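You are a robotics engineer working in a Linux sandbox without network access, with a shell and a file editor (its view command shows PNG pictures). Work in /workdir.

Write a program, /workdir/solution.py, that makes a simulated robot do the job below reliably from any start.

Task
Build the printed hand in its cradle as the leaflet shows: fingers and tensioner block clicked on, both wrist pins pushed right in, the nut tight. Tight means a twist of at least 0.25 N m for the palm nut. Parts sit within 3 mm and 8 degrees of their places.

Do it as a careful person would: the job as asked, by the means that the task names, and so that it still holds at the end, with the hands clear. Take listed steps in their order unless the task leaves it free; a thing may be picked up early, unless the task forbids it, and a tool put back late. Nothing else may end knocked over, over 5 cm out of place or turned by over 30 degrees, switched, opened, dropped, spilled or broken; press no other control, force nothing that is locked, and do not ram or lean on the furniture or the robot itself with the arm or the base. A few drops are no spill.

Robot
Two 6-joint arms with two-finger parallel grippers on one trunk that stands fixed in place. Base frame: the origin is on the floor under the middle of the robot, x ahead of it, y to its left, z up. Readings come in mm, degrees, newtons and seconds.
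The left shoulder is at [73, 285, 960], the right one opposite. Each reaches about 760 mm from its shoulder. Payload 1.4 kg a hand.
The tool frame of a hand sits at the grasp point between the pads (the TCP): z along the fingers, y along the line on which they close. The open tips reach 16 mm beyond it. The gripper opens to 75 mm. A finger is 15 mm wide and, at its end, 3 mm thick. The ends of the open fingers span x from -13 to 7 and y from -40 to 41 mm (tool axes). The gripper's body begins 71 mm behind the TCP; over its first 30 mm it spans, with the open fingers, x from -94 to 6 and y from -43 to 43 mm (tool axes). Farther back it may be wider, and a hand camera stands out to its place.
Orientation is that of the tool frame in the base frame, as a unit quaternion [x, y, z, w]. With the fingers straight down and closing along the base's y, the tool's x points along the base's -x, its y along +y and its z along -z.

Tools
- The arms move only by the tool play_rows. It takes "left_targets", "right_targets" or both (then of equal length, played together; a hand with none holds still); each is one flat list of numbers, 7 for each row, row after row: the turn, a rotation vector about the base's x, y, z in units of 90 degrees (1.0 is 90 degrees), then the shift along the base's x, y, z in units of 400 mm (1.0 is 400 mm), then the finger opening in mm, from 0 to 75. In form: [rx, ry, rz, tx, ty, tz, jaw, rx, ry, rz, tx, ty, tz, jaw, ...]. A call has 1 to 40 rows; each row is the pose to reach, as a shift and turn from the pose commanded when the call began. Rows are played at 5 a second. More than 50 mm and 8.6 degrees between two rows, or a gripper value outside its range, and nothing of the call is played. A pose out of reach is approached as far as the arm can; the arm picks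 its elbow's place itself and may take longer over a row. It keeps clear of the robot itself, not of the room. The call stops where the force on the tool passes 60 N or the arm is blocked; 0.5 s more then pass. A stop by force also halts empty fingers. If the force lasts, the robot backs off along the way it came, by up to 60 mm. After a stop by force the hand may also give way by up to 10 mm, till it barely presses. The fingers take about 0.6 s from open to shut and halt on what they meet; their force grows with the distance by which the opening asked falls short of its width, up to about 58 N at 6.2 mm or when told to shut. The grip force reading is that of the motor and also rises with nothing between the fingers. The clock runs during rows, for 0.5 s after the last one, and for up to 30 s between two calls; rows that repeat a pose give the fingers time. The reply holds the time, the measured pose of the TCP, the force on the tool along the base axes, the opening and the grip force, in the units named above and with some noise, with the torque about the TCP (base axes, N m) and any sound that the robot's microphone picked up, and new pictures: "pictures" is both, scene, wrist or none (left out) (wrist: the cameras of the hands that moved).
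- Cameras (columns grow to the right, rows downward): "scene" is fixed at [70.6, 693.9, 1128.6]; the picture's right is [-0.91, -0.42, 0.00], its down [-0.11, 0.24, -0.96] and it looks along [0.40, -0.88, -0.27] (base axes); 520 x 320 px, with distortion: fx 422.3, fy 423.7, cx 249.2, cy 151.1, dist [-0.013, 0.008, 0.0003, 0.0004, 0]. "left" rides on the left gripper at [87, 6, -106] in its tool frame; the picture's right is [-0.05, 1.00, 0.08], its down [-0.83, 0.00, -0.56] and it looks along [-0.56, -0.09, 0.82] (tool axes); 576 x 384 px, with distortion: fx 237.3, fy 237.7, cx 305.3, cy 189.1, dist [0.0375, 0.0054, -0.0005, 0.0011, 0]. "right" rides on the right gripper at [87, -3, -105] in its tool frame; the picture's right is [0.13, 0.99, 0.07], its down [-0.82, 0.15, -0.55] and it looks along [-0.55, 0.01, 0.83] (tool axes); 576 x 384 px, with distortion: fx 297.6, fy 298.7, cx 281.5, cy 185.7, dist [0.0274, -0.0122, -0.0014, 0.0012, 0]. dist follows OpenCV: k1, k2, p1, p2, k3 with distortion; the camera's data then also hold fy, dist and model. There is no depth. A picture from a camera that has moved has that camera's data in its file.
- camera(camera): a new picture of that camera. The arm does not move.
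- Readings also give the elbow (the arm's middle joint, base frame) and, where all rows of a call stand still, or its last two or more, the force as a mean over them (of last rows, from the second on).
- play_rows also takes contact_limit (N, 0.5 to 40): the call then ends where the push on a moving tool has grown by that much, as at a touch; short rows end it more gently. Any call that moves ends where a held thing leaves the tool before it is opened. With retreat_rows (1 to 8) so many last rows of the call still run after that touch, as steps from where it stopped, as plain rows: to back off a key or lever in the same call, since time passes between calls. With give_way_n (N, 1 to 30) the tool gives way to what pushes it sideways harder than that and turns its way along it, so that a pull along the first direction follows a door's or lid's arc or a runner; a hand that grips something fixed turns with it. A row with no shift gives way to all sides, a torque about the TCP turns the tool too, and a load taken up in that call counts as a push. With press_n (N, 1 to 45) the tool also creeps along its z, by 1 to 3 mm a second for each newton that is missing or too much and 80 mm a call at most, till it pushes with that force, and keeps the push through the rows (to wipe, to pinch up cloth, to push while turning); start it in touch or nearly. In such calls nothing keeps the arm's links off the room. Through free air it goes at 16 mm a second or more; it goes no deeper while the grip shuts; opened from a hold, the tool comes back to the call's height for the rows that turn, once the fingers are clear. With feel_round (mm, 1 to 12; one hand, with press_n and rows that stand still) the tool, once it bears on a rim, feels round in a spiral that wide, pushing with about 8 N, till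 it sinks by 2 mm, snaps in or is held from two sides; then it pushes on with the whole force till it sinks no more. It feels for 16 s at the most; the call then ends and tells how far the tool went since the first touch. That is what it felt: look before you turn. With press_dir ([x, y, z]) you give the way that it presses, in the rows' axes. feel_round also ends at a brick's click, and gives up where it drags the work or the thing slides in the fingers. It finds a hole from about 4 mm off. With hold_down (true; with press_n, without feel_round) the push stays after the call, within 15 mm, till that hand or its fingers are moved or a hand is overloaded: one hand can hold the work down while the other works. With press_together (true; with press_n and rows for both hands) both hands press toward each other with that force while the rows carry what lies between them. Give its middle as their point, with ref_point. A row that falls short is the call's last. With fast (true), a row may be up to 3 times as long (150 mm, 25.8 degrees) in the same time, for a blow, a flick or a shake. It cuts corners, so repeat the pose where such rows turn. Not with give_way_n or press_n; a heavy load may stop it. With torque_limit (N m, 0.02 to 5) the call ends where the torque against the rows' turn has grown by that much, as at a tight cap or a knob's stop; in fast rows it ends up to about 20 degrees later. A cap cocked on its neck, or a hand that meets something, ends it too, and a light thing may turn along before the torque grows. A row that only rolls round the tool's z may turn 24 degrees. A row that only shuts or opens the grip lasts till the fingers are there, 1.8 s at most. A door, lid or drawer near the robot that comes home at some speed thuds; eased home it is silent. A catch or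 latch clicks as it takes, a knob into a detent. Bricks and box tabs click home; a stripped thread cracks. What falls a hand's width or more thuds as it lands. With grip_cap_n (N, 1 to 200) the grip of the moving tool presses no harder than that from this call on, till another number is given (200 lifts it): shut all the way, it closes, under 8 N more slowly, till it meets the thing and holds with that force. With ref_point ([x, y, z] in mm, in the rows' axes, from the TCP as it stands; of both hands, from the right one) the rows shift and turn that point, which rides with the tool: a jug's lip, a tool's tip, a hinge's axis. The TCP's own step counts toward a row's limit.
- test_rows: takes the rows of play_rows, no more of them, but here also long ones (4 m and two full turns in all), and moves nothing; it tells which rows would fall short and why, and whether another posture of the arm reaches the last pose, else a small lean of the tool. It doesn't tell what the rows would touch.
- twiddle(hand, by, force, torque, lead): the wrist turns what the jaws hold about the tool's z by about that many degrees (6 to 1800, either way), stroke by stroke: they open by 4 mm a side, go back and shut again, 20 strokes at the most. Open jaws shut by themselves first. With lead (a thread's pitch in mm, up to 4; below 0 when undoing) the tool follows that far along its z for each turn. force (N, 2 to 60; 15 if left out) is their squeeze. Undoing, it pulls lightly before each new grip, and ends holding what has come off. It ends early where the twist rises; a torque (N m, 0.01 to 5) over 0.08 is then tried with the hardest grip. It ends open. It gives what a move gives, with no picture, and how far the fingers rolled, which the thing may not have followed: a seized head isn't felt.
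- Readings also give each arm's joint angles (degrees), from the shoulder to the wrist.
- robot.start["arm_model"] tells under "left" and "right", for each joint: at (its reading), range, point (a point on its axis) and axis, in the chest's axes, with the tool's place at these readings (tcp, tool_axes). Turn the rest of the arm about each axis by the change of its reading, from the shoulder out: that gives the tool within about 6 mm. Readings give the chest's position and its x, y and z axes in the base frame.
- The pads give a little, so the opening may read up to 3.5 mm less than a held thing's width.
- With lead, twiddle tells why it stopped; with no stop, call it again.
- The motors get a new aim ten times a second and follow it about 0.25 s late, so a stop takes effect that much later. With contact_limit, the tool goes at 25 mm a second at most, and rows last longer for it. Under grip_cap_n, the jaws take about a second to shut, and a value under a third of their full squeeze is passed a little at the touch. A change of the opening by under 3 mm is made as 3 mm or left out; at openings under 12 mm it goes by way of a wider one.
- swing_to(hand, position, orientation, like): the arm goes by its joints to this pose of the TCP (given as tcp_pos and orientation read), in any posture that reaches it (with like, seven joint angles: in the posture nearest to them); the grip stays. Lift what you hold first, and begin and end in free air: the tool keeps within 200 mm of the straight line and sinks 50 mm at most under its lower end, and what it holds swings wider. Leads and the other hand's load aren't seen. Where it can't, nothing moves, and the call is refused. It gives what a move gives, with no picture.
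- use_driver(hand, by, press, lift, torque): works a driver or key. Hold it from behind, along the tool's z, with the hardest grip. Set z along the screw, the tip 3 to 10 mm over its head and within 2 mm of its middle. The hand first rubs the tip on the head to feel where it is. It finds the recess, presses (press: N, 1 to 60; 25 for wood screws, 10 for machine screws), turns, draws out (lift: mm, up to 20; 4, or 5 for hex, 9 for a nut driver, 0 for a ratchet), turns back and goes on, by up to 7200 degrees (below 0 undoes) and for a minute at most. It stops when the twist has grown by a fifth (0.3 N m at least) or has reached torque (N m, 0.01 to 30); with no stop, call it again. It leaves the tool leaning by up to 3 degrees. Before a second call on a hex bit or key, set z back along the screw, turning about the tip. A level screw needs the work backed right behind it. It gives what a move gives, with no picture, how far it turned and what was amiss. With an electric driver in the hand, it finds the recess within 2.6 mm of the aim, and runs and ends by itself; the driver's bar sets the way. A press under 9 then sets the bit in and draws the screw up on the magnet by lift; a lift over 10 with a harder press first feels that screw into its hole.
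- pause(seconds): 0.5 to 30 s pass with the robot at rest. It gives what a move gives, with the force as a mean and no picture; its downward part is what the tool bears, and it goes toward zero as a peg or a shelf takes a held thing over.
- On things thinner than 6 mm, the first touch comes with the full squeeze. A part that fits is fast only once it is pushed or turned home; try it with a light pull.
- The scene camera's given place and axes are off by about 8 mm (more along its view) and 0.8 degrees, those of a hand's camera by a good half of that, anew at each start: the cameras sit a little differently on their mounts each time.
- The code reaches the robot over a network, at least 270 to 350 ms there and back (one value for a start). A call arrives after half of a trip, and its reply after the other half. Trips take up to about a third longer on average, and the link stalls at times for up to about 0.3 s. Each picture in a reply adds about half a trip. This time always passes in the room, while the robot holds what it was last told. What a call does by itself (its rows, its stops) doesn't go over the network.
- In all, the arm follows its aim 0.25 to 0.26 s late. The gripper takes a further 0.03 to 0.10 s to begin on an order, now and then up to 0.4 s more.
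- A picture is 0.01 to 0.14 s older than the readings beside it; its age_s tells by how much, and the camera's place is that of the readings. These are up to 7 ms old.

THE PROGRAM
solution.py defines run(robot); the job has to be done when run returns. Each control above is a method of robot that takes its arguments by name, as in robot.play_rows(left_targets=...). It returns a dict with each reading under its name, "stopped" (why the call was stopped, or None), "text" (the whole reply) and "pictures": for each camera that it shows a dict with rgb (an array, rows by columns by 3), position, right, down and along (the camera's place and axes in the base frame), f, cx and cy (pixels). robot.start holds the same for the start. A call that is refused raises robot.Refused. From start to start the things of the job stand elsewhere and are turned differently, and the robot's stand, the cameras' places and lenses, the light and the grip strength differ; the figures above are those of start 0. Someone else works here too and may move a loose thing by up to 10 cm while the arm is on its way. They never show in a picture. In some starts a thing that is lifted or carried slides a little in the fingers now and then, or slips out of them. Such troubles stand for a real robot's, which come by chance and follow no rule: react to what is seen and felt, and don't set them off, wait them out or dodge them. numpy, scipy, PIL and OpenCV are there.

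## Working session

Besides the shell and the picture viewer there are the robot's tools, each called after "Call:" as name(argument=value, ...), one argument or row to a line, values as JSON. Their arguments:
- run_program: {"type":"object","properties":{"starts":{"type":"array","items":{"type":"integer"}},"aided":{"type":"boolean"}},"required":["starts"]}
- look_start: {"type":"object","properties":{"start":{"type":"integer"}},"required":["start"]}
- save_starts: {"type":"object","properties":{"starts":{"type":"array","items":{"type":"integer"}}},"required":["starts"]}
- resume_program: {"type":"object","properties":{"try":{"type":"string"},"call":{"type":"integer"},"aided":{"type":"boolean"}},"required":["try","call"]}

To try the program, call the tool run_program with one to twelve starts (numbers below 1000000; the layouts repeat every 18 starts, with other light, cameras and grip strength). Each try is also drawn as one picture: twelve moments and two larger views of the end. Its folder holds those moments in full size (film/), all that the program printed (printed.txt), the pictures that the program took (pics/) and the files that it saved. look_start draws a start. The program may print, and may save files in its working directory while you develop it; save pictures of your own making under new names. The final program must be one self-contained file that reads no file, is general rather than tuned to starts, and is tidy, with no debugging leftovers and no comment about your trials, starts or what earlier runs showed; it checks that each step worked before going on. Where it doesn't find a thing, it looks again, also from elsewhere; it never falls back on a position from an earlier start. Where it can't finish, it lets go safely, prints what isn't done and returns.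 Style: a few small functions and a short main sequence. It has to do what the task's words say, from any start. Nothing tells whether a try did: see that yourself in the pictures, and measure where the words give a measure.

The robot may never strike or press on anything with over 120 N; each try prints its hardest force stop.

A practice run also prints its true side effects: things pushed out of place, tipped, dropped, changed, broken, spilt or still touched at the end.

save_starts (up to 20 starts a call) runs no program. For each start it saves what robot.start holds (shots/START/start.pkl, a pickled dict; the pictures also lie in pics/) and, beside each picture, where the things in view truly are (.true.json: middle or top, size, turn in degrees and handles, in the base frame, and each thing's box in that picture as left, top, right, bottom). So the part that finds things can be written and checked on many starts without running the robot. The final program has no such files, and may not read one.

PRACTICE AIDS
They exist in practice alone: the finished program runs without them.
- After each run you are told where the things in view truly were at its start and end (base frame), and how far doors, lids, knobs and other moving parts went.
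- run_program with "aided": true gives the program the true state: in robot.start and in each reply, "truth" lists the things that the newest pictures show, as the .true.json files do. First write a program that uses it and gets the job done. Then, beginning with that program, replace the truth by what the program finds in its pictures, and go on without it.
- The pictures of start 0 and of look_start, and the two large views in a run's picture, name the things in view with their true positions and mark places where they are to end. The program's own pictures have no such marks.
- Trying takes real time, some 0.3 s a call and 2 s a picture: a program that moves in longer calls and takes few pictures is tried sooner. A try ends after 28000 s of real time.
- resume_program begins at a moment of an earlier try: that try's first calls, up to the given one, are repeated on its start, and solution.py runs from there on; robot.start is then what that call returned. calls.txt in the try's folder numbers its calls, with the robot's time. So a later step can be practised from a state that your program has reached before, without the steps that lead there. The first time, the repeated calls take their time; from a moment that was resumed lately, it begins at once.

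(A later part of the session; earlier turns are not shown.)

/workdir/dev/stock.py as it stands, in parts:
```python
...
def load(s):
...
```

```bash
cd /workdir && sed -n 141,200p runs/041_start126/log.txt | cut -c1-200; echo; sed -n 173,215p runs/041_start128/log.txt | cut -c1-200
```

```text
KNOCKED
#389 t=84 PLAN tendon bar at [382 -660 743 105 1] right cost 3 w 48 lean 13  
  #391 confirm True e=0.79 c=0.67 lat 0.7 ray -1.5 rot 1.3 | true [-0.4 2.6 -0.3] -165 0
  #394 confirm True e=0.62 c=0.59 lat 0.2 ray -1.5 rot 1.4 | true [-0.5 2.4 -0.3] -165 0
  #399 hold w=46.9 e=0.70 c=0.56 lat 0.7 ray -0.5 rot 1.0 [0.2 -0.0 0.1 -0.9 0.1 0.3] | true [-0.3 2.5 -1.1] -165 0
  #401 hold w=46.9 e=0.79 c=0.36 lat 1.0 ray -0.8 rot 2.4 [0.2 2.2 -0.0 -1.5 -0.6 -0.0] | true [-2.0 1.6 0.0] -83 1
  #403 hold w=46.9 e=0.77 c=0.22 lat 0.3 ray -1.3 rot 1.0 [0.3 2.2 0.1 -1.5 -0.7 -0.1] | true [-1.4 2.1 0.0] -83 2
tendon bar: the hand is not in its cradle
  #407 hold w=46.9 e=0.78 c=0.68 lat 0.6 ray -1.3 rot 2.6 [0.2 4.7 0.1 -1.7 -0.7 -0.2] | true [-0.6 1.8 0.3] 165 2
  #413 confirm True e=0.79 c=0.69 lat 1.4 ray -2.6 rot 1.9 | true [-0.6 0.8 -0.1] 165 0
  #413 find tendon bar 1v 0.55 [509 -500 743 75 0] | true [-0.6 0.8 -0.1] 165 0
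#416 t=91 PLAN tendon bar at [509 -500 743 75 0] right cost 6 w 48 lean 30  
  #419 confirm True e=0.77 c=0.68 lat 0.7 ray -0.4 rot 2.1 | true [-0.1 1.9 -0.1] 165 0
  #422 confirm True e=0.76 c=0.62 lat 0.4 ray -0.3 rot 1.5 | true [-0.4 1.6 -0.1] 165 0
  #426 hold w=46.9 e=0.77 c=0.55 lat 0.9 ray -0.8 rot 0.7 [-0.1 0.8 -0.2 0.1 0.1 0.3] | true [-0.3 2.1 -0.9] 165 0
  #429 hold w=46.9 e=0.77 c=0.37 lat 0.3 ray -3.1 rot 1.2 [-0.0 1.7 -0.2 0.1 0.2 -0.0] | true [-0.8 1.0 -0.5] -84 0
  #431 hold w=46.9 e=0.77 c=0.23 lat 0.4 ray -4.4 rot 0.9 [0.2 1.7 -0.1 0.3 0.5 -0.3] | true [-0.1 0.7 0.1] -82 1
  #444 hold w=46.9 e=0.62 c=0.02 lat 5.8 ray 0.6 rot 1.0 [0.3 1.2 0.0 0.4 0.6 -0.4] | true [0.1 1.0 -0.3] -82 2
  #444 LOWER tendon bar [-0.1 1.5 0.1 -4.8 -1.3 9.2] base [-0.5 0.2 1.2 -4.6 0.9 -0.5]
  #446 hold w=46.9 e=0.73 c=0.16 lat 0.4 ray -2.3 rot 1.5 [0.7 1.5 0.4 0.5 0.3 -0.6] | true [0.4 1.2 -0.4] -82 1
  #448 hold w=46.9 e=0.80 c=0.25 lat 0.4 ray -3.7 rot 0.9 [0.9 1.7 0.5 0.7 0.5 -0.9] | true [0.7 0.6 -1.2] -82 0
  #455 hold w=46.9 e=0.75 c=0.16 lat 0.4 ray -0.7 rot 0.4 [1.0 1.6 0.5 0.7 0.5 -0.9] | true [1.0 0.7 -0.2] -81 2
  #455 LOWER tendon bar [-0.1 1.5 0.2 -5.1 -0.2 24.8] base [-0.4 -0.1 1.0 -3.8 1.2 -0.3]
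  #457 hold w=46.9 e=0.75 c=0.15 lat 0.3 ray -1.0 rot 0.5 [1.2 1.3 0.5 0.7 0.3 -1.0] | true [0.2 0.9 -0.6] -81 2
  #461 hold w=46.9 e=0.77 c=0.29 lat 0.7 ray -3.6 rot 0.9 [1.3 1.6 0.6 0.9 0.6 -1.2] | true [0.6 0.9 -0.8] -82 1
  #467 hold w=46.9 e=0.76 c=0.16 lat 0.3 ray -0.9 rot 0.4 [1.3 1.5 0.7 1.0 0.5 -1.3] | true [1.3 1.4 -0.4] -81 2
  #467 LOWER tendon bar [-0.1 1.4 0.4 -5.2 0.6 25.0] base [-0.3 0.0 1.0 -3.4 1.1 -0.2]
  #469 hold w=46.9 e=0.75 c=0.17 lat 0.2 ray -0.8 rot 0.6 [1.2 1.5 0.6 1.0 0.3 -1.4] | true [0.9 1.2 -0.9] -81 2
  #471 hold w=46.9 e=0.81 c=0.25 lat 0.3 ray -2.2 rot 1.4 [1.5 1.7 0.9 1.1 0.5 -1.5] | true [1.6 0.8 -1.4] -82 0
  #477 hold w=46.9 e=0.76 c=0.16 lat 0.2 ray -0.3 rot 1.0 [1.7 1.6 1.0 1.1 0.5 -1.5] | true [0.7 1.1 -0.4] -80 2
  #477 LOWER tendon bar [0.2 1.4 0.2 -4.9 -1.4 25.0] base [-0.3 -0.0 1.0 -3.3 1.4 -0.2]
  #479 hold w=46.9 e=0.75 c=0.16 lat 0.2 ray -0.3 rot 0.3 [1.8 1.3 1.0 1.1 0.4 -1.5] | true [0.5 1.0 -0.8] -80 2
  #482 hold w=46.9 e=0.80 c=0.25 lat 0.1 ray -0.8 rot 2.4 [2.2 1.5 1.4 1.1 0.4 -1.6] | true [1.7 1.6 -1.3] -81 1
  #494 hold w=46.9 e=0.76 c=0.13 lat 0.1 ray -0.6 rot 0.3 [2.2 1.5 1.4 1.2 0.5 -1.6] | true [1.4 1.0 -0.4] -80 2
  #494 LOWER tendon bar [0.1 1.8 -0.2 -5.7 1.1 25.1] base [-0.3 0.1 1.1 -3.1 0.8 -0.2]
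  #496 hold w=46.9 e=0.76 c=0.15 lat 0.0 ray -0.3 rot 0.2 [2.3 1.4 1.4 1.2 0.5 -1.6] | true [1.5 1.5 -0.9] -80 2
  #498 hold w=46.9 e=0.79 c=0.25 lat 0.6 ray -2.6 rot 1.1 [2.3 1.6 1.4 1.3 0.7 -1.8] | true [1.4 0.8 -1.2] -80 1
  #505 hold w=46.9 e=0.65 c=0.06 lat 0.2 ray 0.7 rot 1.5 [2.2 1.7 1.3 1.2 0.6 -1.8] | true [1.1 0.8 -0.9] -80 2
  #505 LOWER tendon bar [-0.7 1.3 0.2 -6.5 -1.0 18.7] base [-0.4 0.1 1.0 -3.4 1.0 -0.3]
tendon bar: it did not go in
  #510 hold w=46.9 e=0.79 c=0.52 lat 0.3 ray 0.7 rot 2.2 [1.8 3.1 1.1 1.0 0.4 -1.8] | true [-1.4 1.6 -0.1] 167 1
  #516 confirm True e=0.81 c=0.64 lat 2.9 ray 1.4 rot 2.7 | true [-0.7 2.0 0.1] 167 0
  #516 find tendon bar 1v 0.54 [509 -504 743 77 0] | true [-0.7 2.0 0.1] 167 0
#519 t=113 PLAN tendon bar at [509 -504 743 77 0] right cost 17 w 48 lean 13  
  #522 confirm True e=0.80 c=0.70 lat 0.2 ray -1.4 rot 1.5 | true [-0.7 2.3 0.1] 167 0
  #525 confirm True e=0.78 c=0.68 lat 0.2 ray 0.3 rot 1.2 | true [-0.6 2.6 0.1] 167 0
  #534 hold w=46.9 e=0.79 c=0.68 lat 0.3 ray 0.0 rot 5.0 [-0.0 4.6 -0.0 0.0 0.0 -0.7] | true [-1.1 1.0 -0.6] 166 0
  #537 hold w=46.9 e=0.83 c=0.36 lat 0.1 ray 0.8 rot 1.8 [-0.1 2.9 0.0 0.2 0.0 -0.6] | true [-0.5 0.5 -0.9] -84 4
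tendon bar: the hand was held up
  #551 hold w=46.9 e=0.75 c=0.68 lat 0.2 ray -0.1 rot 2.6 [-0.1 5.3 0.0 -0.2 -0.1 -0.7] | true [-0.9 2.0 0.1] 165 2
  #557 confirm True e=0.81 c=0.70 lat 5.3 ray -0.2 rot 2.0 | true [-0.8 1.5 0.1] 165 0
  #557 find tendon bar 1v 0.56 [505 -502 743 76 0] | true [-0.8 1.5 0.1] 165 0
#560 t=121 PLAN tendon bar at [505 -502 743 76 0] right cost 63 w 48 lean 12  
  #563 confirm True e=0.82 c=0.70 lat 0.3 ray -1.7 rot 1.4 | true [-0.5 1.5 0.1] 165 0
  #566 confirm True e=0.76 c=0.68 lat 0.0 ray -0.4 rot 1.2 | true [-0.5 1.5 0.1] 165 0
  #572 hold w=46.9 e=0.78 c=0.67 lat 0.8 ray -0.9 rot 4.9 [0.2 4.6 0.1 -0.5 -0.0 0.0] | true [-0.7 1.6 -0.6] 165 1
  #575 hold w=46.9 e=0.80 c=0.37 lat 0.7 ray 0.2 rot 2.9 [-0.4 2.9 -0.4 -0.4 -0.7 0.0] | true [-0.8 1.6 -0.2] -84 4
  #584 hold w=46.9 e=0.82 c=0.31 lat 0.2 ray -1.0 rot 0.9 [-0.6 3.2 -0.4 -0.4 -0.8 -0.1] | true [-0.7 1.7 0.6] -84 2
tendon bar: the hand was held up
  #597 hold w=46.9 e=0.73 c=0.49 lat 0.5 ray 0.1 rot 1.1 [-0.7 2.3 -0.4 -0.2 -0.4 0.0] | true [-0.6 2.6 0.8] -151 1

KNOCKED
#696 t=131 PLAN tendon bar at [359 -468 747 12 1] right cost 5 w 43 lean 25  
  #698 confirm True e=0.75 c=0.65 lat 0.0 ray 1.2 rot 1.2 | true [1.1 1.0 1.0] 103 0
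  #707 confirm True e=0.78 c=0.63 lat 0.1 ray -0.2 rot 2.0 | true [1.0 1.0 0.9] 103 0
  #728 hold w=41.9 e=0.76 c=0.55 lat 0.4 ray -1.5 rot 2.4 [0.3 2.0 0.2 2.9 -0.0 1.4] | true [1.0 0.9 0.6] 103 0
  #730 hold w=41.9 e=0.82 c=0.53 lat 0.1 ray -1.4 rot 1.3 [0.5 1.2 0.3 3.0 0.1 1.4] | true [1.0 0.6 1.1] 86 1
  #740 hold w=41.9 e=0.75 c=0.52 lat 0.2 ray -2.9 rot 1.1 [0.6 1.4 0.4 3.2 0.1 1.2] | true [0.7 0.7 0.5] 86 0
tendon bar: the hand is not in its cradle
  #743 hold w=41.9 e=0.89 c=0.46 lat 0.1 ray -0.6 rot 0.5 [0.5 1.0 0.4 3.2 0.1 1.2] | true [-0.1 -0.4 0.8] 91 2
  #749 confirm True e=0.72 c=0.63 lat 4.6 ray 3.8 rot 3.1 | true [0.2 -0.5 0.8] 92 0
  #749 find tendon bar 1v 0.47 [314 -123 747 -178 0] | true [0.2 -0.4 0.8] 92 0
#751 t=140 PLAN palm at [354 -356 771 -9 3] right cost 3 w 13 lean -3  
  #753 confirm True e=0.63 c=0.81 lat 0.3 ray -1.6 rot 0.8 | true [0.6 0.4 0.9] -98 3
  #764 confirm True e=0.64 c=0.75 lat 0.3 ray -0.8 rot 0.9 | true [0.3 0.3 1.3] -98 3
  #779 hold w=12.0 e=0.69 c=0.69 lat 0.1 ray -0.5 rot 0.7 [-0.1 0.6 0.2 4.1 -0.1 2.6] | true [0.7 -0.4 0.4] -98 3
  #781 hold w=12.0 e=0.66 c=0.69 lat 0.1 ray -0.6 rot 0.2 [-0.1 0.7 0.3 4.2 -0.1 2.4] | true [0.7 0.5 0.6] -94 0
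  #791 hold w=12.0 e=0.65 c=0.73 lat 0.1 ray -0.2 rot 0.3 [-0.1 0.7 0.3 4.3 -0.1 2.4] | true [1.0 0.8 1.1] -93 0
  #805 hold w=12.0 e=0.65 c=0.74 lat 0.1 ray -0.4 rot 0.2 [-0.2 0.8 0.3 4.2 -0.1 2.5] | true [0.6 0.1 1.6] -93 0
  #805 LOWER palm [0.1 0.1 0.0 3.0 0.3 7.8] base 
  #807 hold w=12.0 e=0.66 c=0.75 lat 0.1 ray -0.4 rot 0.2 [-0.3 0.9 0.3 4.3 -0.1 2.3] | true [0.4 0.4 1.2] -94 1
  #817 hold w=12.0 e=0.65 c=0.74 lat 0.1 ray -0.4 rot 0.1 [-0.2 1.0 0.3 4.2 -0.1 2.5] | true [0.7 0.6 0.8] -94 0
  #831 hold w=12.0 e=0.64 c=0.74 lat 0.1 ray -0.5 rot 0.2 [-0.2 1.1 0.2 4.2 -0.1 2.5] | true [1.1 0.3 1.5] -93 0
  #831 LOWER palm [0.1 -0.2 0.1 3.6 0.1 7.8] base 
  #833 hold w=12.0 e=0.64 c=0.73 lat 0.1 ray -0.5 rot 0.2 [-0.3 1.2 0.3 4.2 -0.1 2.3] | true [1.0 0.5 1.0] -93 0
  #843 hold w=12.0 e=0.66 c=0.74 lat 0.1 ray -0.3 rot 0.2 [-0.2 1.3 0.3 4.2 -0.1 2.5] | true [0.7 0.2 1.5] -94 0
  #858 hold w=12.0 e=0.64 c=0.74 lat 0.1 ray -0.3 rot 0.3 [-0.2 1.4 0.3 4.2 -0.1 2.5] | true [0.8 0.6 1.3] -94 0
  #858 LOWER palm [-0.0 -0.5 -0.0 5.0 1.0 7.9] base 
  #860 hold w=12.0 e=0.64 c=0.74 lat 0.1 ray -0.4 rot 0.3 [-0.3 1.6 0.3 4.2 -0.1 2.3] | true [0.8 0.1 0.5] -93 0
  #863 hold w=12.0 e=0.66 c=0.72 lat 0.1 ray -0.5 rot 0.1 [-0.2 1.7 0.3 4.1 -0.1 2.4] | true [0.8 0.8 1.3] -93 0
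  #876 hold w=12.0 e=0.65 c=0.74 lat 0.1 ray -0.5 rot 0.3 [-0.2 1.7 0.3 4.1 -0.1 2.5] | true [1.2 0.4 1.5] -94 0
  #876 LOWER palm [0.0 -0.0 -0.1 3.6 -1.9 7.9] base 
  #878 hold w=12.0 e=0.66 c=0.72 lat 0.1 ray -0.5 rot 0.2 [-0.3 1.9 0.3 4.1 -0.2 2.3] | true [0.6 0.7 0.8] -94 0
  #883 hold w=12.0 e=0.66 c=0.73 lat 0.1 ray -0.5 rot 0.1 [-0.2 1.9 0.3 4.1 -0.2 2.4] | true [0.5 0.3 0.7] -94 0
  #897 hold w=12.0 e=0.65 c=0.73 lat 0.1 ray -0.5 rot 0.3 [-0.2 2.0 0.3 4.1 -0.2 2.4] | true [1.1 0.8 1.6] -93 0
  #897 LOWER palm [0.2 0.0 0.1 4.7 0.7 7.8] base 
  #899 hold w=12.0 e=0.66 c=0.73 lat 0.1 ray -0.4 rot 0.2 [-0.3 2.2 0.4 4.1 -0.2 2.3] | true [0.9 0.2 1.3] -93 0
ENOUGH Error
```

```bash
cd /workdir; sed -n 68,150p runs/041_start128/log.txt | cut -c1-220
```

```text
      #222 press 58 [-1 1 51] [-0.35 -0.26 0.04] [-0.1 1.8 0.1 7.9 0.3 8.2] 
      #223 press 58 [-0 1 50] [-0.29 -0.19 -0.01] [-0.1 1.8 0.1 7.9 0.3 8.2] 
      #224 press 58 [-1 1 50] [-0.29 -0.23 0.03] [-0.1 1.8 0.1 7.9 0.3 8.2] 
      #225 press 58 [0 -0 49] [-0.24 -0.20 0.05] [-0.1 1.8 0.1 7.9 0.3 8.2] 
      #226 press 58 [0 0 51] [-0.28 -0.23 0.04] [-0.1 1.8 0.1 7.8 0.3 8.3] 
  #228 BRIDGED red tip 0/13 
  #228 BRIDGE right [66] [-3 34 88 62 -16 -99]
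      #236 press 15 [6 0 14] [-0.07 0.40 0.09] [-0.5 0.4 0.4 0.2 1.4 -0.5] 
      #237 press 25 [5 -0 22] [-0.13 0.51 0.07] [-1.0 0.2 0.6 0.6 5.3 1.3] 
      #238 press 35 [4 1 30] [-0.22 0.62 0.08] [-2.0 1.0 1.1 3.2 8.5 4.4] 
      #239 press 45 [7 -1 38] [-0.06 0.84 0.12] [-2.6 2.9 1.2 10.5 10.4 5.0] 
      #240 press 45 [4 -1 41] [0.02 0.32 0.09] [-2.7 2.6 1.1 10.7 10.0 6.9] 
      #241 press 45 [0 -2 35] [0.17 -0.71 -0.02] [-2.1 2.4 1.1 10.8 8.9 7.7] 
      #242 press 45 [-4 -2 38] [0.25 -1.46 0.05] [-1.6 2.2 0.9 10.9 7.7 8.1] 
      #243 press 45 [-6 -2 41] [0.38 -1.80 0.02] [-1.5 1.8 0.6 10.6 6.1 8.4] 
    #244 play_rows F=[12.0, -0.9, 51.5] w=65.2 heard: snap
      #244 press 58 [12 -1 52] [0.05 1.22 0.12] [-2.7 2.7 1.5 11.2 8.6 5.8] SNAP
  #246 BRIDGED red tip 9/13 snap
  #246 FAST red tip True real=470
#246 t=72 PLAN purple tip at [184 -331 747 -1 0] right cost 49 w 36 lean 18 slack[11 0 -4] relay [340 -186 747 30 0]
  #249 confirm True e=0.54 c=0.92 lat 0.1 ray 0.7 rot 1.3 | true [1.4 0.2 1.3] -137 0
  #252 confirm True e=0.53 c=0.89 lat 0.2 ray -0.4 rot 1.0 | true [1.4 0.6 1.3] -137 0
purple tip: the grip missed
  #267 confirm True e=0.56 c=0.86 lat 6.9 ray 2.3 rot 3.6 | true [1.4 -0.5 1.3] -134 0
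  #267 find purple tip 1v 0.43 [178 -334 747 1 0] | true [1.3 -0.6 1.2] -134 0
#270 t=84 PLAN purple tip at [178 -334 747 1 0] right cost 5 w 0 lean -9  relay [164 -412 747 1 0]
  #272 confirm True e=0.52 c=0.69 lat 0.4 ray 0.1 rot 0.5 | true [1.7 -0.3 1.2] -134 0
  #276 confirm True e=0.27 c=0.51 lat 0.2 ray -0.2 rot 1.1 | true [1.7 -0.3 1.3] -134 0
#304 t=85 PLAN purple tip at [178 -411 747 1 0] right cost 5 w 14 lean -0  
  #306 confirm True e=0.26 c=0.00 lat 2.8 ray -1.3 rot 2.2 | true [-0.1 76.2 1.3] -134 0
  #312 confirm True e=0.04 c=0.00 lat 7.0 ray 2.1 rot 0.7 | true [-0.1 76.2 1.3] -134 0
purple tip: the grip missed
  #327 confirm True e=0.14 c=0.00 lat 7.5 ray 2.1 rot 0.9 | true [-0.1 76.2 1.3] -134 0
  #327 find purple tip 1v 0.00 NOT FOUND 
  #333 find purple tip 3v 0.38 [177 -337 747 2 0] | true [1.4 1.0 1.3] -134 0
#336 t=99 PLAN purple tip at [177 -336 747 2 0] right cost 5 w 0 lean -10  relay [163 -258 747 2 0]
  #338 confirm True e=0.56 c=0.82 lat 0.7 ray 0.1 rot 1.3 | true [1.4 0.4 1.2] -134 0
  #345 confirm True e=0.50 c=0.89 lat 0.3 ray -0.1 rot 0.7 | true [1.4 0.2 1.2] -134 0
#363 t=100 PLAN purple tip at [173 -264 747 2 0] right cost 11 w 14 lean -18  relay [340 -174 747 -30 0]
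  #366 confirm False e=0.34 c=0.45 lat 1.9 ray 2.0 rot 2.7 | true [-8.2 0.7 1.2] -133 0
  #366 find purple tip 1v 0.34 [163 -263 747 2 0] | true [1.4 0.1 1.2] -133 0
#366 t=101 PLAN purple tip at [163 -263 747 2 0] right cost 13 w 14 lean -24  relay [342 -172 747 -45 0]
  #368 confirm True e=0.68 c=0.67 lat 0.2 ray -1.6 rot 1.0 | true [1.4 0.2 1.2] -133 0
  #371 confirm True e=0.19 c=0.03 lat 0.0 ray 0.3 rot 2.2 | true [1.4 0.2 1.2] -133 0
  #387 hold w=14.0 e=0.33 c=0.32 lat 0.5 ray 1.7 rot 2.7 [-1.7 0.3 0.1 0.1 -0.2 0.5] | true [1.1 -0.4 0.7] -134 0
  #389 hold w=14.0 e=0.71 c=0.62 lat 0.4 ray -0.5 rot 3.5 [-0.9 -0.3 -2.4 0.2 0.3 0.4] | true [-0.2 -0.4 1.4] -180 2
#393 t=103 PLAN purple tip at [342 -172 747 -45 0] right cost 2 w 14 lean 12  
  #395 confirm True e=0.71 c=0.86 lat 1.4 ray 2.4 rot 2.0 | true [0.7 -0.3 1.3] 176 0
  #398 confirm True e=0.72 c=0.78 lat 0.4 ray -0.2 rot 2.1 | true [1.0 -0.1 1.3] 176 0
  #405 hold w=13.9 e=0.65 c=0.76 lat 1.3 ray -0.7 rot 1.4 [-0.5 0.7 0.4 1.0 -0.3 0.1] | true [-0.0 -0.3 1.8] 176 0
  #407 hold w=13.9 e=0.62 c=0.79 lat 0.2 ray -1.5 rot 1.2 [-0.5 1.7 0.2 1.1 -0.4 0.1] | true [0.7 1.2 0.9] -92 1
  #418 hold w=13.9 e=0.62 c=0.76 lat 0.1 ray -0.3 rot 0.8 [-0.4 1.4 0.4 1.1 -0.3 0.1] | true [0.3 1.3 1.4] -93 2
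  #431 hold w=13.9 e=0.53 c=0.80 lat 0.1 ray -0.7 rot 1.3 [-0.5 1.3 0.0 1.2 -0.3 0.0] | true [0.4 0.5 1.7] -93 1
  #431 LOWER purple tip [0.7 0.7 0.1 0.1 0.7 9.4] base [0.4 -0.0 -0.8 0.6 0.3 -0.0]
  #433 hold w=13.9 e=0.60 c=0.77 lat 0.0 ray -0.3 rot 0.6 [-0.1 1.2 0.4 1.2 -0.2 0.0] | true [0.6 1.3 1.3] -93 1
purple tip: the hand was held up
  #446 hold w=13.9 e=0.78 c=0.65 lat 0.1 ray 0.2 rot 0.6 [-0.0 1.0 -0.0 1.2 -0.1 -0.0] | true [2.3 1.2 0.8] -136 2
  #452 confirm True e=0.75 c=0.74 lat 7.1 ray 2.8 rot 3.8 | true [2.1 0.9 1.3] -139 0
  #452 find purple tip 1v 0.55 [325 -657 747 -4 0] | true [2.1 1.0 1.3] -139 0
#454 t=110 PLAN purple tip at [325 -657 747 -4 0] right cost 5 w 14 lean 29  
  #456 confirm True e=0.80 c=0.57 lat 0.3 ray -0.9 rot 1.3 | true [2.4 1.1 1.3] -139 0
  #465 confirm True e=0.81 c=0.62 lat 0.3 ray -1.5 rot 1.2 | true [2.7 1.2 1.4] -139 0
  #486 hold w=13.9 e=0.74 c=0.55 lat 0.5 ray 1.4 rot 0.5 [0.4 0.1 0.1 2.9 -0.0 1.3] | true [1.9 1.4 0.2] -140 0
  #488 hold w=13.9 e=0.68 c=0.67 lat 0.1 ray -0.1 rot 1.2 [-0.3 0.3 0.7 2.9 -0.3 1.3] | true [0.6 1.6 0.9] -93 1
  #498 hold w=13.9 e=0.69 c=0.73 lat 0.1 ray -0.3 rot 0.8 [-0.4 0.3 1.0 2.9 -0.3 1.3] | true [0.9 1.2 1.4] -93 2
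  #512 hold w=13.9 e=0.70 c=0.73 lat 0.1 ray 0.1 rot 0.4 [-0.5 0.3 1.1 2.9 -0.4 1.3] | true [0.7 1.2 1.5] -93 2
  #512 LOWER purple tip [-0.0 -0.2 -0.1 3.1 -2.6 12.8] base [0.4 -0.0 -0.8 0.6 0.4 -0.0]
  #514 hold w=13.9 e=0.69 c=0.74 lat 0.0 ray -0.6 rot 0.2 [-0.5 0.4 1.2 2.9 -0.4 1.3] | true [0.7 1.6 0.6] -93 1
  #524 hold w=13.9 e=0.69 c=0.73 lat 0.1 ray 0.5 rot 0.3 [-0.4 0.4 1.3 2.9 -0.4 1.3] | true [0.7 1.6 0.8] -93 2
  #540 hold w=13.9 e=0.63 c=0.72 lat 0.1 ray 0.4 rot 0.6 [-0.4 0.5 1.4 2.9 -0.4 1.3] | true [1.0 1.9 1.4] -93 1
  #540 LOWER purple tip [0.2 -0.3 1.3 2.6 0.7 8.0] base [0.4 0.0 -0.8 0.6 0.4 -0.0]
  #542 hold w=13.9 e=0.68 c=0.71 lat 0.1 ray -0.5 rot 0.6 [-0.7 0.6 1.7 2.9 -0.5 1.3] | true [0.6 1.7 1.4] -92 1
  #546 hold w=13.9 e=0.72 c=0.71 lat 0.1 ray 0.5 rot 0.5 [-0.6 0.7 1.6 2.8 -0.5 1.3] | true [1.0 1.3 1.2] -93 2
  #553 hold w=13.9 e=0.64 c=0.71 lat 0.2 ray 0.6 rot 0.9 [-0.6 0.9 1.2 2.8 -0.4 1.3] | true [1.0 1.7 1.5] -92 1
  #553 LOWER purple tip [-0.0 -0.2 1.3 3.0 0.1 8.0] base [0.4 0.1 -0.8 0.5 0.4 0.0]
  #555 hold w=13.9 e=0.70 c=0.70 lat 0.0 ray -0.5 rot 0.5 [-0.7 1.1 1.5 2.8 -0.5 1.2] | true [1.0 1.8 1.0] -92 1
  #564 hold w=13.9 e=0.68 c=0.71 lat 0.1 ray -0.2 rot 0.1 [-0.7 1.2 1.5 2.8 -0.5 1.2] | true [0.3 1.4 1.3] -93 1
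  #578 hold w=13.9 e=0.69 c=0.71 lat 0.1 ray 0.5 rot 0.5 [-0.7 1.4 1.5 2.7 -0.5 1.2] | true [0.3 1.4 1.7] -93 1
  #578 LOWER purple tip [0.2 -0.2 -0.2 3.4 -2.8 12.7] base [0.5 0.2 -0.8 0.5 0.4 -0.0]
  #580 hold w=13.9 e=0.68 c=0.73 lat 0.1 ray -0.7 rot 0.2 [-0.8 1.2 1.4 2.8 -0.5 1.2] | true [0.4 1.7 1.7] -93 1
  #590 hold w=13.9 e=0.68 c=0.70 lat 0.2 ray 1.4 rot 0.8 [-0.5 1.4 1.5 2.7 -0.4 1.2] | true [0.8 1.3 1.4] -93 1
  #605 hold w=13.9 e=0.63 c=0.71 lat 0.1 ray 0.2 rot 0.5 [-0.5 1.6 1.5 2.7 -0.4 1.2] | true [0.8 2.2 1.6] -93 1
  #605 LOWER purple tip [0.2 -0.0 1.3 2.8 0.9 8.0] base [0.4 0.2 -0.8 0.5 0.4 -0.0]
```

```bash
cd /workdir && cat > /tmp/cmd.py <<'EOF'
import sys,pickle,zlib,numpy as np
from scipy.spatial.transform import Rotation as R
np.set_printoptions(suppress=True,precision=1,linewidth=200)
f=open(f'/workdir/runs/{sys.argv[1]}/log.pkl','rb'); a,b=map(int,sys.argv[2:4]); step=int(sys.argv[4]) if len(sys.argv)>4 else 1
cmd={}
for n in range(b+1):
    try: name,kw,r=pickle.loads(zlib.decompress(pickle.load(f)))
    except EOFError: break
    if name=='start':
        for h in('left','right'): cmd[h]=(np.array(r[h+'_tcp_pos']),R.from_quat(r[h+'_orientation']))
        continue
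    if name=='camera': continue
    h=kw.get('hand') or ('left' if 'left_targets' in kw else 'right')
    if name=='swing_to': cmd[h]=(np.array(kw['position']),R.from_quat(kw['orientation']))
    else:
        row=np.array(kw[h+'_targets'][-7:]); cmd[h]=(cmd[h][0]+400*row[3:6],R.from_rotvec(row[:3]*np.pi/2)*cmd[h][1])
    if n>=a and n%step==0:
        extra=[l for l in r['text'].split('\n') if not l.startswith(('t:','left_','right_','chest','picture','truth','stops so'))]
        print(n,h[0],name[:5],len(kw.get(h+'_targets',[]))//7,np.array(r[h+'_tcp_pos']),'cmd-read',cmd[h][0]-r[h+'_tcp_pos'],np.degrees((cmd[h][1]*R.from_quat(r[h+'_orientation']).inv()).as_rotvec()),r[h+'_ft_force'],' '.join(extra)[:100])
EOF
python3 /tmp/cmd.py 041_start128 384 460
```

```text
384 r play_ 1 [ 183.5 -261.9  772.6] cmd-read [-6.4  0.1 -2.4] [-0.9 -0.5  0.4] [0.4, 0.4, -0.4] right joints allow a turn about the tool's z of: [90.0, -90.0]
385 r play_ 3 [ 183.6 -262.   772.6] cmd-read [-6.5  0.2 -2.4] [-0.9 -0.5  0.6] [1.3, 0.1, -0.4] right joints allow a turn about the tool's z of: [100.0, -100.0]
386 r play_ 5 [ 187.8 -261.6  822.2] cmd-read [-4.2  0.4  0.7] [-0.6 -1.1  0.2] [0.5, -0.6, -2.3] right joints allow a turn about the tool's z of: [110.0, -130.0]
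388 r play_ 18 [ 360.4 -183.   820.7] cmd-read [-7.7 -0.6 -5.6] [-0.7  0.8 -0.1] [-2.7, 0.5, 1.1] right joints allow a turn about the tool's z of: [60.0, -170.0]
390 r play_ 4 [ 359.8 -184.6  776.5] cmd-read [-7.4 -0.9 -4.7] [-0.6  1.  -0. ] [-4.1, 0.5, 1.6] right joints allow a turn about the tool's z of: [60.0, -180.0]
391 r play_ 4 [ 359.  -186.6  772.1] cmd-read [-7.3 -1.3 -6. ] [-1.   0.7  0.5] [-0.4, 0.2, 1.5] right joints allow a turn about the tool's z of: [60.0, -180.0]
392 r play_ 3 [ 359.8 -186.4  771.4] cmd-read [-8.1 -1.5 -5.3] [-1.   0.9  0.5] [-2.2, -0.1, 1.2] right joints allow a turn about the tool's z of: [60.0, -180.0]
393 r play_ 5 [ 364.2 -186.4  823. ] cmd-read [-3.  -0.4  3.5] [-0.8 -0.6  0.3] [-2.9, 0.5, -1.0] right joints allow a turn about the tool's z of: [60.0, -180.0]
394 r play_ 10 [ 348.  -177.6  840.8] cmd-read [-8.2 -0.6 -7.6] [-1.6  0.9 -0.3] [-0.4, 0.2, 1.1] right joints allow a turn about the tool's z of: [50.0, -200.0]
396 r play_ 3 [ 348.  -177.7  840.8] cmd-read [-8.2 -0.5 -7.6] [-1.4  1.1 -0.3] [-0.7, 0.1, 1.2] right joints allow a turn about the tool's z of: [50.0, -200.0]
397 r play_ 5 [ 357.7 -182.4  785.1] cmd-read [-7.7 -3.4 -6.5] [-1.2  1.  -0.7] [-1.9, -0.1, 1.4] right joints allow a turn about the tool's z of: [50.0, -190.0]
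399 r play_ 1 [ 357.1 -184.5  782.9] cmd-read [-9.1 -3.5 -6.5] [-1.3  1.3 -0.7] [-0.8, 0.3, 0.8] right joints allow a turn about the tool's z of: [40.0, -200.0]
400 r play_ 1 [ 356.1 -184.9  782.4] cmd-read [-10.   -1.   -6.1] [-1.3  1.3 -0.2] [0.7, 0.6, 0.0] right joints allow a turn about the tool's z of: [40.0, -200.0]
401 r play_ 1 [ 355.6 -183.8  782.3] cmd-read [-9.6 -1.5 -6. ] [-1.3  1.4 -0.2] [-0.2, -0.9, 1.4] right joints allow a turn about the tool's z of: [40.0, -200.0]
402 r play_ 2 [ 354.5 -184.   764.1] cmd-read [-8.4 -1.2 -5.7] [-1.3  1.1 -0.2] [0.5, -0.7, 1.6] right joints allow a turn about the tool's z of: [40.0, -200.0]
403 r play_ 3 [ 354.4 -184.1  764.2] cmd-read [-8.3 -1.1 -5.8] [-1.2  1.  -0.2] [-1.7, -0.8, 1.9] right joints allow a turn about the tool's z of: [40.0, -200.0]
404 r play_ 5 [ 356.9 -184.4  815.1] cmd-read [-2.8  0.9  3. ] [-0.6 -0.3  0. ] [0.4, 0.7, -2.1] right joints allow a turn about the tool's z of: [40.0, -200.0]
406 r play_ 19 [ 399.5 -264.7  844. ] cmd-read [-8.4 -1.  -7. ] [-0.3 -0.3 -0.1] [-1.9, 0.4, 0.8] right joints allow a turn about the tool's z of: [160.0, -80.0]
408 r play_ 4 [ 401.4 -265.9  803.9] cmd-read [-9.2 -1.1 -6.6] [-0.1 -0.6 -0.1] [0.3, 1.1, 1.7] right joints allow a turn about the tool's z of: [160.0, -80.0]
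409 r play_ 1 [ 401.6 -266.6  803.8] cmd-read [-4.6 -1.5  2.5] [-0.4 -1.9 -0.3] [1.0, 1.4, -1.6] right joints allow a turn about the tool's z of: [160.0, -80.0]
410 r play_ 1 [ 402.  -266.5  804.4] cmd-read [-4.7 -0.5  2.5] [-0.4 -1.9 -0.3] [2.0, -0.1, -0.6] right joints allow a turn about the tool's z of: [160.0, -80.0]
411 r play_ 1 [ 402.3 -266.   805.5] cmd-read [-4.7 -1.   1.7] [-0.4 -2.  -0.4] [1.8, -0.4, -0.7] right joints allow a turn about the tool's z of: [160.0, -80.0]
412 r play_ 1 [ 403.3 -266.5  806. ] cmd-read [-5.5 -0.6  1.5] [-0.5 -1.7 -0.4] [-0.3, 0.0, 0.5] right joints allow a turn about the tool's z of: [160.0, -80.0]
413 r play_ 1 [ 403.2 -266.1  806.1] cmd-read [-5.5 -0.7  1.3] [-0.6 -1.7 -0.6] [1.7, 0.2, -0.3] right joints allow a turn about the tool's z of: [160.0, -80.0]
414 r play_ 1 [ 403.  -265.5  806.1] cmd-read [-5.3 -1.4  1.3] [-0.3 -1.6 -0.6] [5.6, -0.4, -1.5] right joints allow a turn about the tool's z of: [160.0, -80.0]
415 r play_ 1 [ 403.  -266.8  806.2] cmd-read [-5.1 -0.4  1.1] [ 0.1 -1.7 -0. ] [-0.5, 0.7, -1.1] right joints allow a turn about the tool's z of: [160.0, -80.0]
416 r play_ 1 [ 403.  -266.   806.1] cmd-read [-5.1 -0.7  1.2] [-0.1 -1.6 -0.1] [2.7, 0.3, -1.0] right joints allow a turn about the tool's z of: [160.0, -80.0]
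417 r play_ 1 [ 403.  -266.2  806.1] cmd-read [-5.2 -1.3  1. ] [-0.4 -1.5 -0.4] [2.0, 0.8, -1.3] right joints allow a turn about the tool's z of: [160.0, -80.0]
419 r play_ 1 [ 402.8 -266.3  799.8] cmd-read [-8.7 -0.3 -6.6] [-0.5 -0.5 -0.4] [-1.4, -1.3, 1.4] right joints allow a turn about the tool's z of: [160.0, -80.0]
420 r play_ 1 [ 403.  -265.   799.7] cmd-read [-4.9 -0.7  1.5] [-0.2 -1.6 -0.2] [5.2, -0.3, -1.8] right joints allow a turn about the tool's z of: [160.0, -80.0]
421 r play_ 1 [ 403.4 -265.9  799.7] cmd-read [-4.9 -0.3  1.6] [-0.1 -1.6 -0.2] [0.7, -0.1, -1.7] right joints allow a turn about the tool's z of: [160.0, -80.0]
422 r play_ 1 [ 403.4 -265.9  799.9] cmd-read [-5.1 -0.1  1.6] [-0.1 -1.6 -0.5] [2.5, 0.6, -0.1] right joints allow a turn about the tool's z of: [160.0, -80.0]
423 r play_ 1 [ 403.4 -265.9  799.9] cmd-read [-5.1  0.   1.6] [-0.2 -1.5 -0.6] [1.8, 0.7, -2.0] right joints allow a turn about the tool's z of: [160.0, -80.0]
424 r play_ 1 [ 403.4 -265.8  800. ] cmd-read [-5.2  0.   1.5] [-0.2 -1.6 -0.3] [1.5, 0.3, -0.9] right joints allow a turn about the tool's z of: [160.0, -80.0]
425 r play_ 1 [ 403.4 -265.8  800. ] cmd-read [-5.  -0.   1.5] [-0.3 -1.6  0.1] [1.4, -0.3, -0.3] right joints allow a turn about the tool's z of: [160.0, -80.0]
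426 r play_ 1 [ 403.5 -265.9  800. ] cmd-read [-5.1  0.1  1.4] [-0.3 -1.6 -0.1] [1.8, -0.1, -1.1] right joints allow a turn about the tool's z of: [160.0, -80.0]
427 r play_ 1 [ 403.5 -265.9  800. ] cmd-read [-5.2  0.2  1.6] [-0.3 -1.6 -0.3] [1.7, 1.2, -1.1] right joints allow a turn about the tool's z of: [160.0, -80.0]
428 r play_ 1 [ 403.5 -265.9  800. ] cmd-read [-5.1  0.3  1.8] [-0.3 -1.6 -0.3] [0.4, 0.0, -0.9] right joints allow a turn about the tool's z of: [160.0, -80.0]
429 r play_ 1 [ 404.  -265.9  798.5] cmd-read [-8.3  0.2 -5.6] [-0.5 -0.4 -0.3] [-2.9, 0.4, 0.2] right joints allow a turn about the tool's z of: [160.0, -80.0]
430 r play_ 4 [ 397.9 -266.3  792. ] cmd-read [-10.5  -0.3  -6.3] [-0.5 -0.2 -0.4] [-2.0, 0.3, 0.8] right joints allow a turn about the tool's z of: [160.0, -80.0]
432 r play_ 4 [ 403.8 -266.2  804.4] cmd-read [-2.7  0.5  3.9] [-0.2 -2.   0. ] [-0.7, 0.6, -1.7] right joints allow a turn about the tool's z of: [160.0, -80.0]
434 r play_ 1 [ 404.4 -266.5  806.9] cmd-read [-5.8 -0.2  0.9] [-0.1 -1.5 -0.1] [3.8, -0.4, -0.5] right joints allow a turn about the tool's z of: [160.0, -80.0]
435 r play_ 1 [ 404.4 -266.5  806.8] cmd-read [-6.1 -0.1  0.7] [-0.2 -1.5 -0.4] [2.2, 0.4, 0.0] right joints allow a turn about the tool's z of: [160.0, -80.0]
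436 r play_ 1 [ 404.4 -266.5  806.8] cmd-read [-6.   0.   1.2] [-0.1 -1.6 -0.4] [2.9, -0.6, -0.9] right joints allow a turn about the tool's z of: [160.0, -80.0]
437 r play_ 1 [ 404.3 -266.4  806.8] cmd-read [-5.7 -0.   1.6] [-0.  -1.7 -0.6] [1.1, -0.7, -1.3] right joints allow a turn about the tool's z of: [160.0, -80.0]
438 r play_ 1 [ 404.6 -266.2  807.7] cmd-read [-6.  -0.2  0.9] [ 0.1 -1.6 -0.5] [4.5, -0.4, -1.7] right joints allow a turn about the tool's z of: [160.0, -80.0]
439 r play_ 1 [ 404.6 -265.9  807.8] cmd-read [-6.  -0.4  0.6] [ 0.2 -1.6 -0.2] [2.3, 0.3, 0.0] right joints allow a turn about the tool's z of: [160.0, -80.0]
440 r play_ 1 [ 404.3 -265.5  807.3] cmd-read [-5.6 -1.1  1. ] [-0.1 -1.5 -0.3] [4.8, 0.7, -1.4] right joints allow a turn about the tool's z of: [160.0, -80.0]
441 r play_ 1 [ 404.  -265.9  807.2] cmd-read [-5.4 -2.   0.7] [-0.4 -1.4 -0.4] [0.9, 0.1, -0.7] right joints allow a turn about the tool's z of: [160.0, -80.0]
442 r play_ 1 [ 404.  -266.   807.1] cmd-read [-5.7 -2.1  0.3] [-0.5 -1.3 -0.5] [0.9, 0.3, 0.6] right joints allow a turn about the tool's z of: [160.0, -80.0]
443 r play_ 1 [ 404.1 -266.   807.2] cmd-read [-5.9 -2.2 -0.1] [-0.6 -1.3 -0.5] [0.6, 0.1, -0.2] right joints allow a turn about the tool's z of: [160.0, -80.0]
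444 r play_ 5 [ 409.7 -266.5  859.4] cmd-read [-3.6 -0.6  3.4] [-0.2 -2.2 -0.1] [-0.6, 0.4, -2.7] right joints allow a turn about the tool's z of: [160.0, -80.0]
445 r play_ 19 [ 343.9 -653.1  821.9] cmd-read [-8.2  0.3 -8.3] [-0.4 -0.4 -0.1] [-2.3, 3.7, 0.1] right joints allow a turn about the tool's z of: [170.0, -70.0]
447 r play_ 5 [ 343.7 -653.3  776.7] cmd-read [-8.8  0.4 -9. ] [-0.4 -0.1 -0.1] [1.5, -2.2, 1.0] right joints allow a turn about the tool's z of: [170.0, -70.0]
448 r play_ 4 [ 343.  -654.8  773. ] cmd-read [-7.1 -3.7  0.8] [-1.6 -0.7 -0.2] [-2.1, 4.1, 0.6] right joints allow a turn about the tool's z of: [170.0, -60.0]
449 r play_ 3 [ 343.5 -655.2  773.2] cmd-read [-7.6 -3.3  0.6] [-1.5 -0.6 -0.2] [1.9, -0.6, -1.1] right joints allow a turn about the tool's z of: [170.0, -60.0]
450 r play_ 5 [ 348.9 -656.9  827.6] cmd-read [-4.3 -2.   7.4] [-1.7 -0.8 -0.4] [-0.4, 1.1, -0.8] right joints allow a turn about the tool's z of: [170.0, -70.0]
451 r play_ 3 [ 349.4 -657.7  830.3] cmd-read [-4.8 -1.2  4.7] [-1.6 -0.9 -0.5] [1.8, -2.7, -0.4] right joints allow a turn about the tool's z of: [170.0, -70.0]
453 r play_ 17 [ 335.8 -348.3  836. ] cmd-read [-8.9  0.4 -5.6] [-1.2  0.3 -0.1] [-0.1, -0.5, 1.5] right joints allow a turn about the tool's z of: [130.0, -110.0]
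455 r play_ 18 [ 318.6 -649.1  837.2] cmd-read [-7.7  1.1 -8.5] [-0.4 -0.4 -0.2] [-1.9, 3.3, 1.3] right joints allow a turn about the tool's z of: [170.0, -60.0]
457 r play_ 3 [ 318.  -648.4  834.2] cmd-read [-7.1  0.4 -5.5] [-0.3 -0.3 -0.4] [-0.1, -0.6, 0.7] right joints allow a turn about the tool's z of: [170.0, -60.0]
458 r play_ 5 [ 347.6 -653.1  788.2] cmd-read [-4.4 -1.2 -5.4] [-1.2 -0.5 -0.8] [-1.8, 2.1, 0.6] right joints allow a turn about the tool's z of: [170.0, -70.0]
459 r play_ 1 [ 346.1 -654.3  787.6] cmd-read [-6.6 -2.3  4.3] [-1.6 -0.7 -0.7] [1.8, -2.6, -0.5] right joints allow a turn about the tool's z of: [170.0, -70.0]
460 r play_ 1 [ 345.6 -654.6  787.3] cmd-read [-6.6 -2.5  4.3] [-1.8 -0.9 -0.3] [1.7, -3.2, -1.3] right joints allow a turn about the tool's z of: [170.0, -70.0]
```

```bash
cd /workdir && sed -i "s/'chest','picture'/'chest','left joints','right joints','picture'/" /tmp/cmd.py && python3 /tmp/cmd.py 041_start128 246 384 | cut -c1-200 | awk 'NR%3==0 || /hand|swing|stop/' 
```

```text
248 r play_ 17 [ 215.8 -314.1  843.2] cmd-read [-1.5  1.1  0.5] [ 0.  -0.2 -0.2] [3.0, -1.0, -0.3] 
253 r play_ 2 [ 197.7 -326.6  775.5] cmd-read [-3.2 -0.1 -6.1] [ 0.4  0.  -0.4] [-1.8, 1.6, 12.4] 
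256 r play_ 1 [ 197.9 -326.6  775.2] cmd-read [-4.6 -0.6 -8.8] [-0.5  0.1 -0.7] [-0.1, 0.3, 14.9] 
259 r play_ 1 [ 197.9 -326.6  775.2] cmd-read [ -8.4  -0.5 -10.3] [-0.7  0.7 -0.7] [-0.8, 1.6, 15.3] 
262 r play_ 1 [ 197.9 -326.6  775.2] cmd-read [-11.   -0.5 -11.2] [-0.9  1.1 -0.8] [-1.8, 0.3, 14.4] 
265 r play_ 5 [ 204.8 -326.2  830.3] cmd-read [-3.8 -0.5 -0.8] [-0.6  0.1 -0.1] [0.0, -0.4, -2.0] 
269 r play_ 11 [ 330.5 -348.7  829.4] cmd-read [-8.5  0.5 -6.1] [-0.5  0.1  0.2] [0.7, 0.5, 0.6] 
274 r play_ 5 [ 195.  -332.9  801.5] cmd-read [-8.8 -1.5 -4.4] [-0.9 -0.5  0.1] [0.8, -0.6, 1.0] 
278 r play_ 1 [ 196.  -333.1  800. ] cmd-read [-6.2 -0.8 -2.7] [-0.9 -1.2  0.2] [-0.9, -0.4, -0.3] 
281 r play_ 1 [ 197.  -333.2  799.9] cmd-read [-6.5 -0.9 -2.1] [-0.6 -1.3  0.7] [2.0, 0.5, -1.2] 
284 r play_ 1 [ 197.  -333.2  799.9] cmd-read [-6.6 -1.2 -2.2] [-0.5 -1.3  0.9] [1.3, -0.3, -1.8] 
287 r play_ 1 [ 195.8 -333.7  783.1] cmd-read [-5.4 -0.2 -2.2] [-0.8 -1.5 -0.1] [-0.9, -0.1, -0.3] 
290 r play_ 1 [ 196.3 -334.1  782.7] cmd-read [-8.1  0.6 -3.3] [-0.8 -0.6  0.4] [0.8, 0.3, 0.4] 
293 r play_ 1 [ 197.  -333.5  782.5] cmd-read [-6.6  0.3 -1.5] [-0.8 -1.1  0.5] [1.4, -0.2, -1.2] 
296 r play_ 4 [ 202.3 -333.2  779.3] cmd-read [-4.1  1.3 -5.3] [-0.2 -1.6  0.2] [-0.3, -0.1, 3.2] 
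299 r play_ 4 [ 198.  -369.2  778.9] cmd-read [-4.8 -2.7 -2.5] [-1.1 -1.5  0.5] [-0.1, 0.1, -0.7] 
302 r play_ 4 [ 192.7 -407.4  778.6] cmd-read [-7.5 -1.7 -2.3] [-1.  -0.9  0.5] [-1.6, 1.7, 1.2] 
305 r play_ 14 [ 206.7 -406.   841.2] cmd-read [-7.3  2.  -2.4] [-0.8 -0.4 -0. ] [0.7, 0.3, -0.2] 
309 r play_ 1 [ 201.  -406.   786.7] cmd-read [-6.7 -1.8 -1.7] [-1.3 -0.8  0.1] [1.7, -0.2, -0.7] 
313 r play_ 1 [ 197.5 -405.9  783.2] cmd-read [-8.5 -1.  -4. ] [-0.9 -0.2 -0. ] [1.0, 0.3, 1.0] 
316 r play_ 1 [ 198.4 -408.1  766.8] cmd-read [-5.4 -0.6 -1.2] [-1.5 -0.9  0. ] [1.0, -0.9, -1.4] 
319 r play_ 1 [ 198.7 -408.1  766.9] cmd-read [-5.5 -0.3 -1.4] [-1.3 -1.  -0.2] [-0.2, -0.3, -1.0] 
322 r play_ 1 [ 199.  -408.   766.8] cmd-read [-6.  -1.2 -1.1] [-1.4 -1.  -0.1] [0.4, -1.4, -1.6] 
325 r play_ 6 [ 204.1 -409.7  827.9] cmd-read [-5.  -0.3  0.7] [-0.9 -0.9  0.2] [0.8, -1.3, -2.6] 
330 r play_ 13 [ 249.7 -456.6  901.7] cmd-read [-7.6  1.2 -1.5] [-1.3 -0.2 -0.3] [2.9, -0.8, 1.2] 
335 r play_ 10 [ 336.  -348.3  836.4] cmd-read [-9.4  0.9 -5.6] [-1.   0.   0.7] [-0.4, 0.4, 2.6] 
340 r play_ 6 [ 201.6 -333.4  804.4] cmd-read [-8.5 -1.4 -3.9] [-0.8  1.   0.2] [-0.8, 0.0, 0.7] 
343 r play_ 1 [ 200.7 -334.7  804.2] cmd-read [-7.5 -0.3 -2.8] [-1.   0.5  0.5] [-0.9, -0.1, 0.4] 
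347 r play_ 1 [ 199.2 -333.   802.3] cmd-read [-8.8 -0.7 -4. ] [-0.9  1.   0.5] [0.0, -0.2, 0.5] 
350 r play_ 1 [ 199.2 -333.4  802.3] cmd-read [-5.9 -1.2 -1.8] [-1.2  0.   0.7] [1.6, -0.3, -0.8] 
353 r play_ 2 [ 198.9 -333.9  785.7] cmd-read [-9.1  0.1 -4.2] [-0.8  0.9  0.6] [0.2, 1.1, 0.5] 
356 r play_ 4 [ 201.6 -324.8  781.2] cmd-read [-1.5  2.5 -5.4] [-0.7 -1.3 -0.3] [0.7, -2.3, 1.5] 
359 r play_ 4 [ 194.7 -286.4  781.1] cmd-read [-2.4  2.  -5.2] [-0.7 -0.8 -0.1] [1.5, -1.8, 1.3] 
362 r play_ 4 [ 192.3 -263.2  782.2] cmd-read [-6.3  0.9 -1.6] [-0.5  0.5  0.3] [-0.9, 1.2, -0.1] 
365 r play_ 11 [ 220.8 -264.2  841.8] cmd-read [-7.1 -1.5 -1.2] [-1.1 -0.9  0.4] [4.4, -0.1, -1.0] 
370 r play_ 6 [ 185.4 -264.6  792.8] cmd-read [-8.8  1.6 -3.8] [-0.8  0.   0. ] [0.5, -0.6, 0.7] 
374 r play_ 1 [ 186.2 -262.2  791.3] cmd-read [-6.   0.1 -2.7] [-0.8 -1.1  0.5] [3.0, 0.1, -2.2] 
377 r play_ 1 [ 185.5 -262.3  791.2] cmd-read [-5.   0.6 -2.5] [-1.  -1.2  0.7] [-0.1, -0.8, -0.4] 
380 r play_ 1 [ 185.  -261.9  773.9] cmd-read [-8.3 -0.1 -4.4] [-0.9 -0.3  0.4] [0.2, -0.4, 0.5] 
383 r play_ 1 [ 185.8 -261.9  773.2] cmd-read [-9.2  0.1 -3.5] [-0.9 -0.2  0.6] [1.4, 0.3, 0.8] 
```

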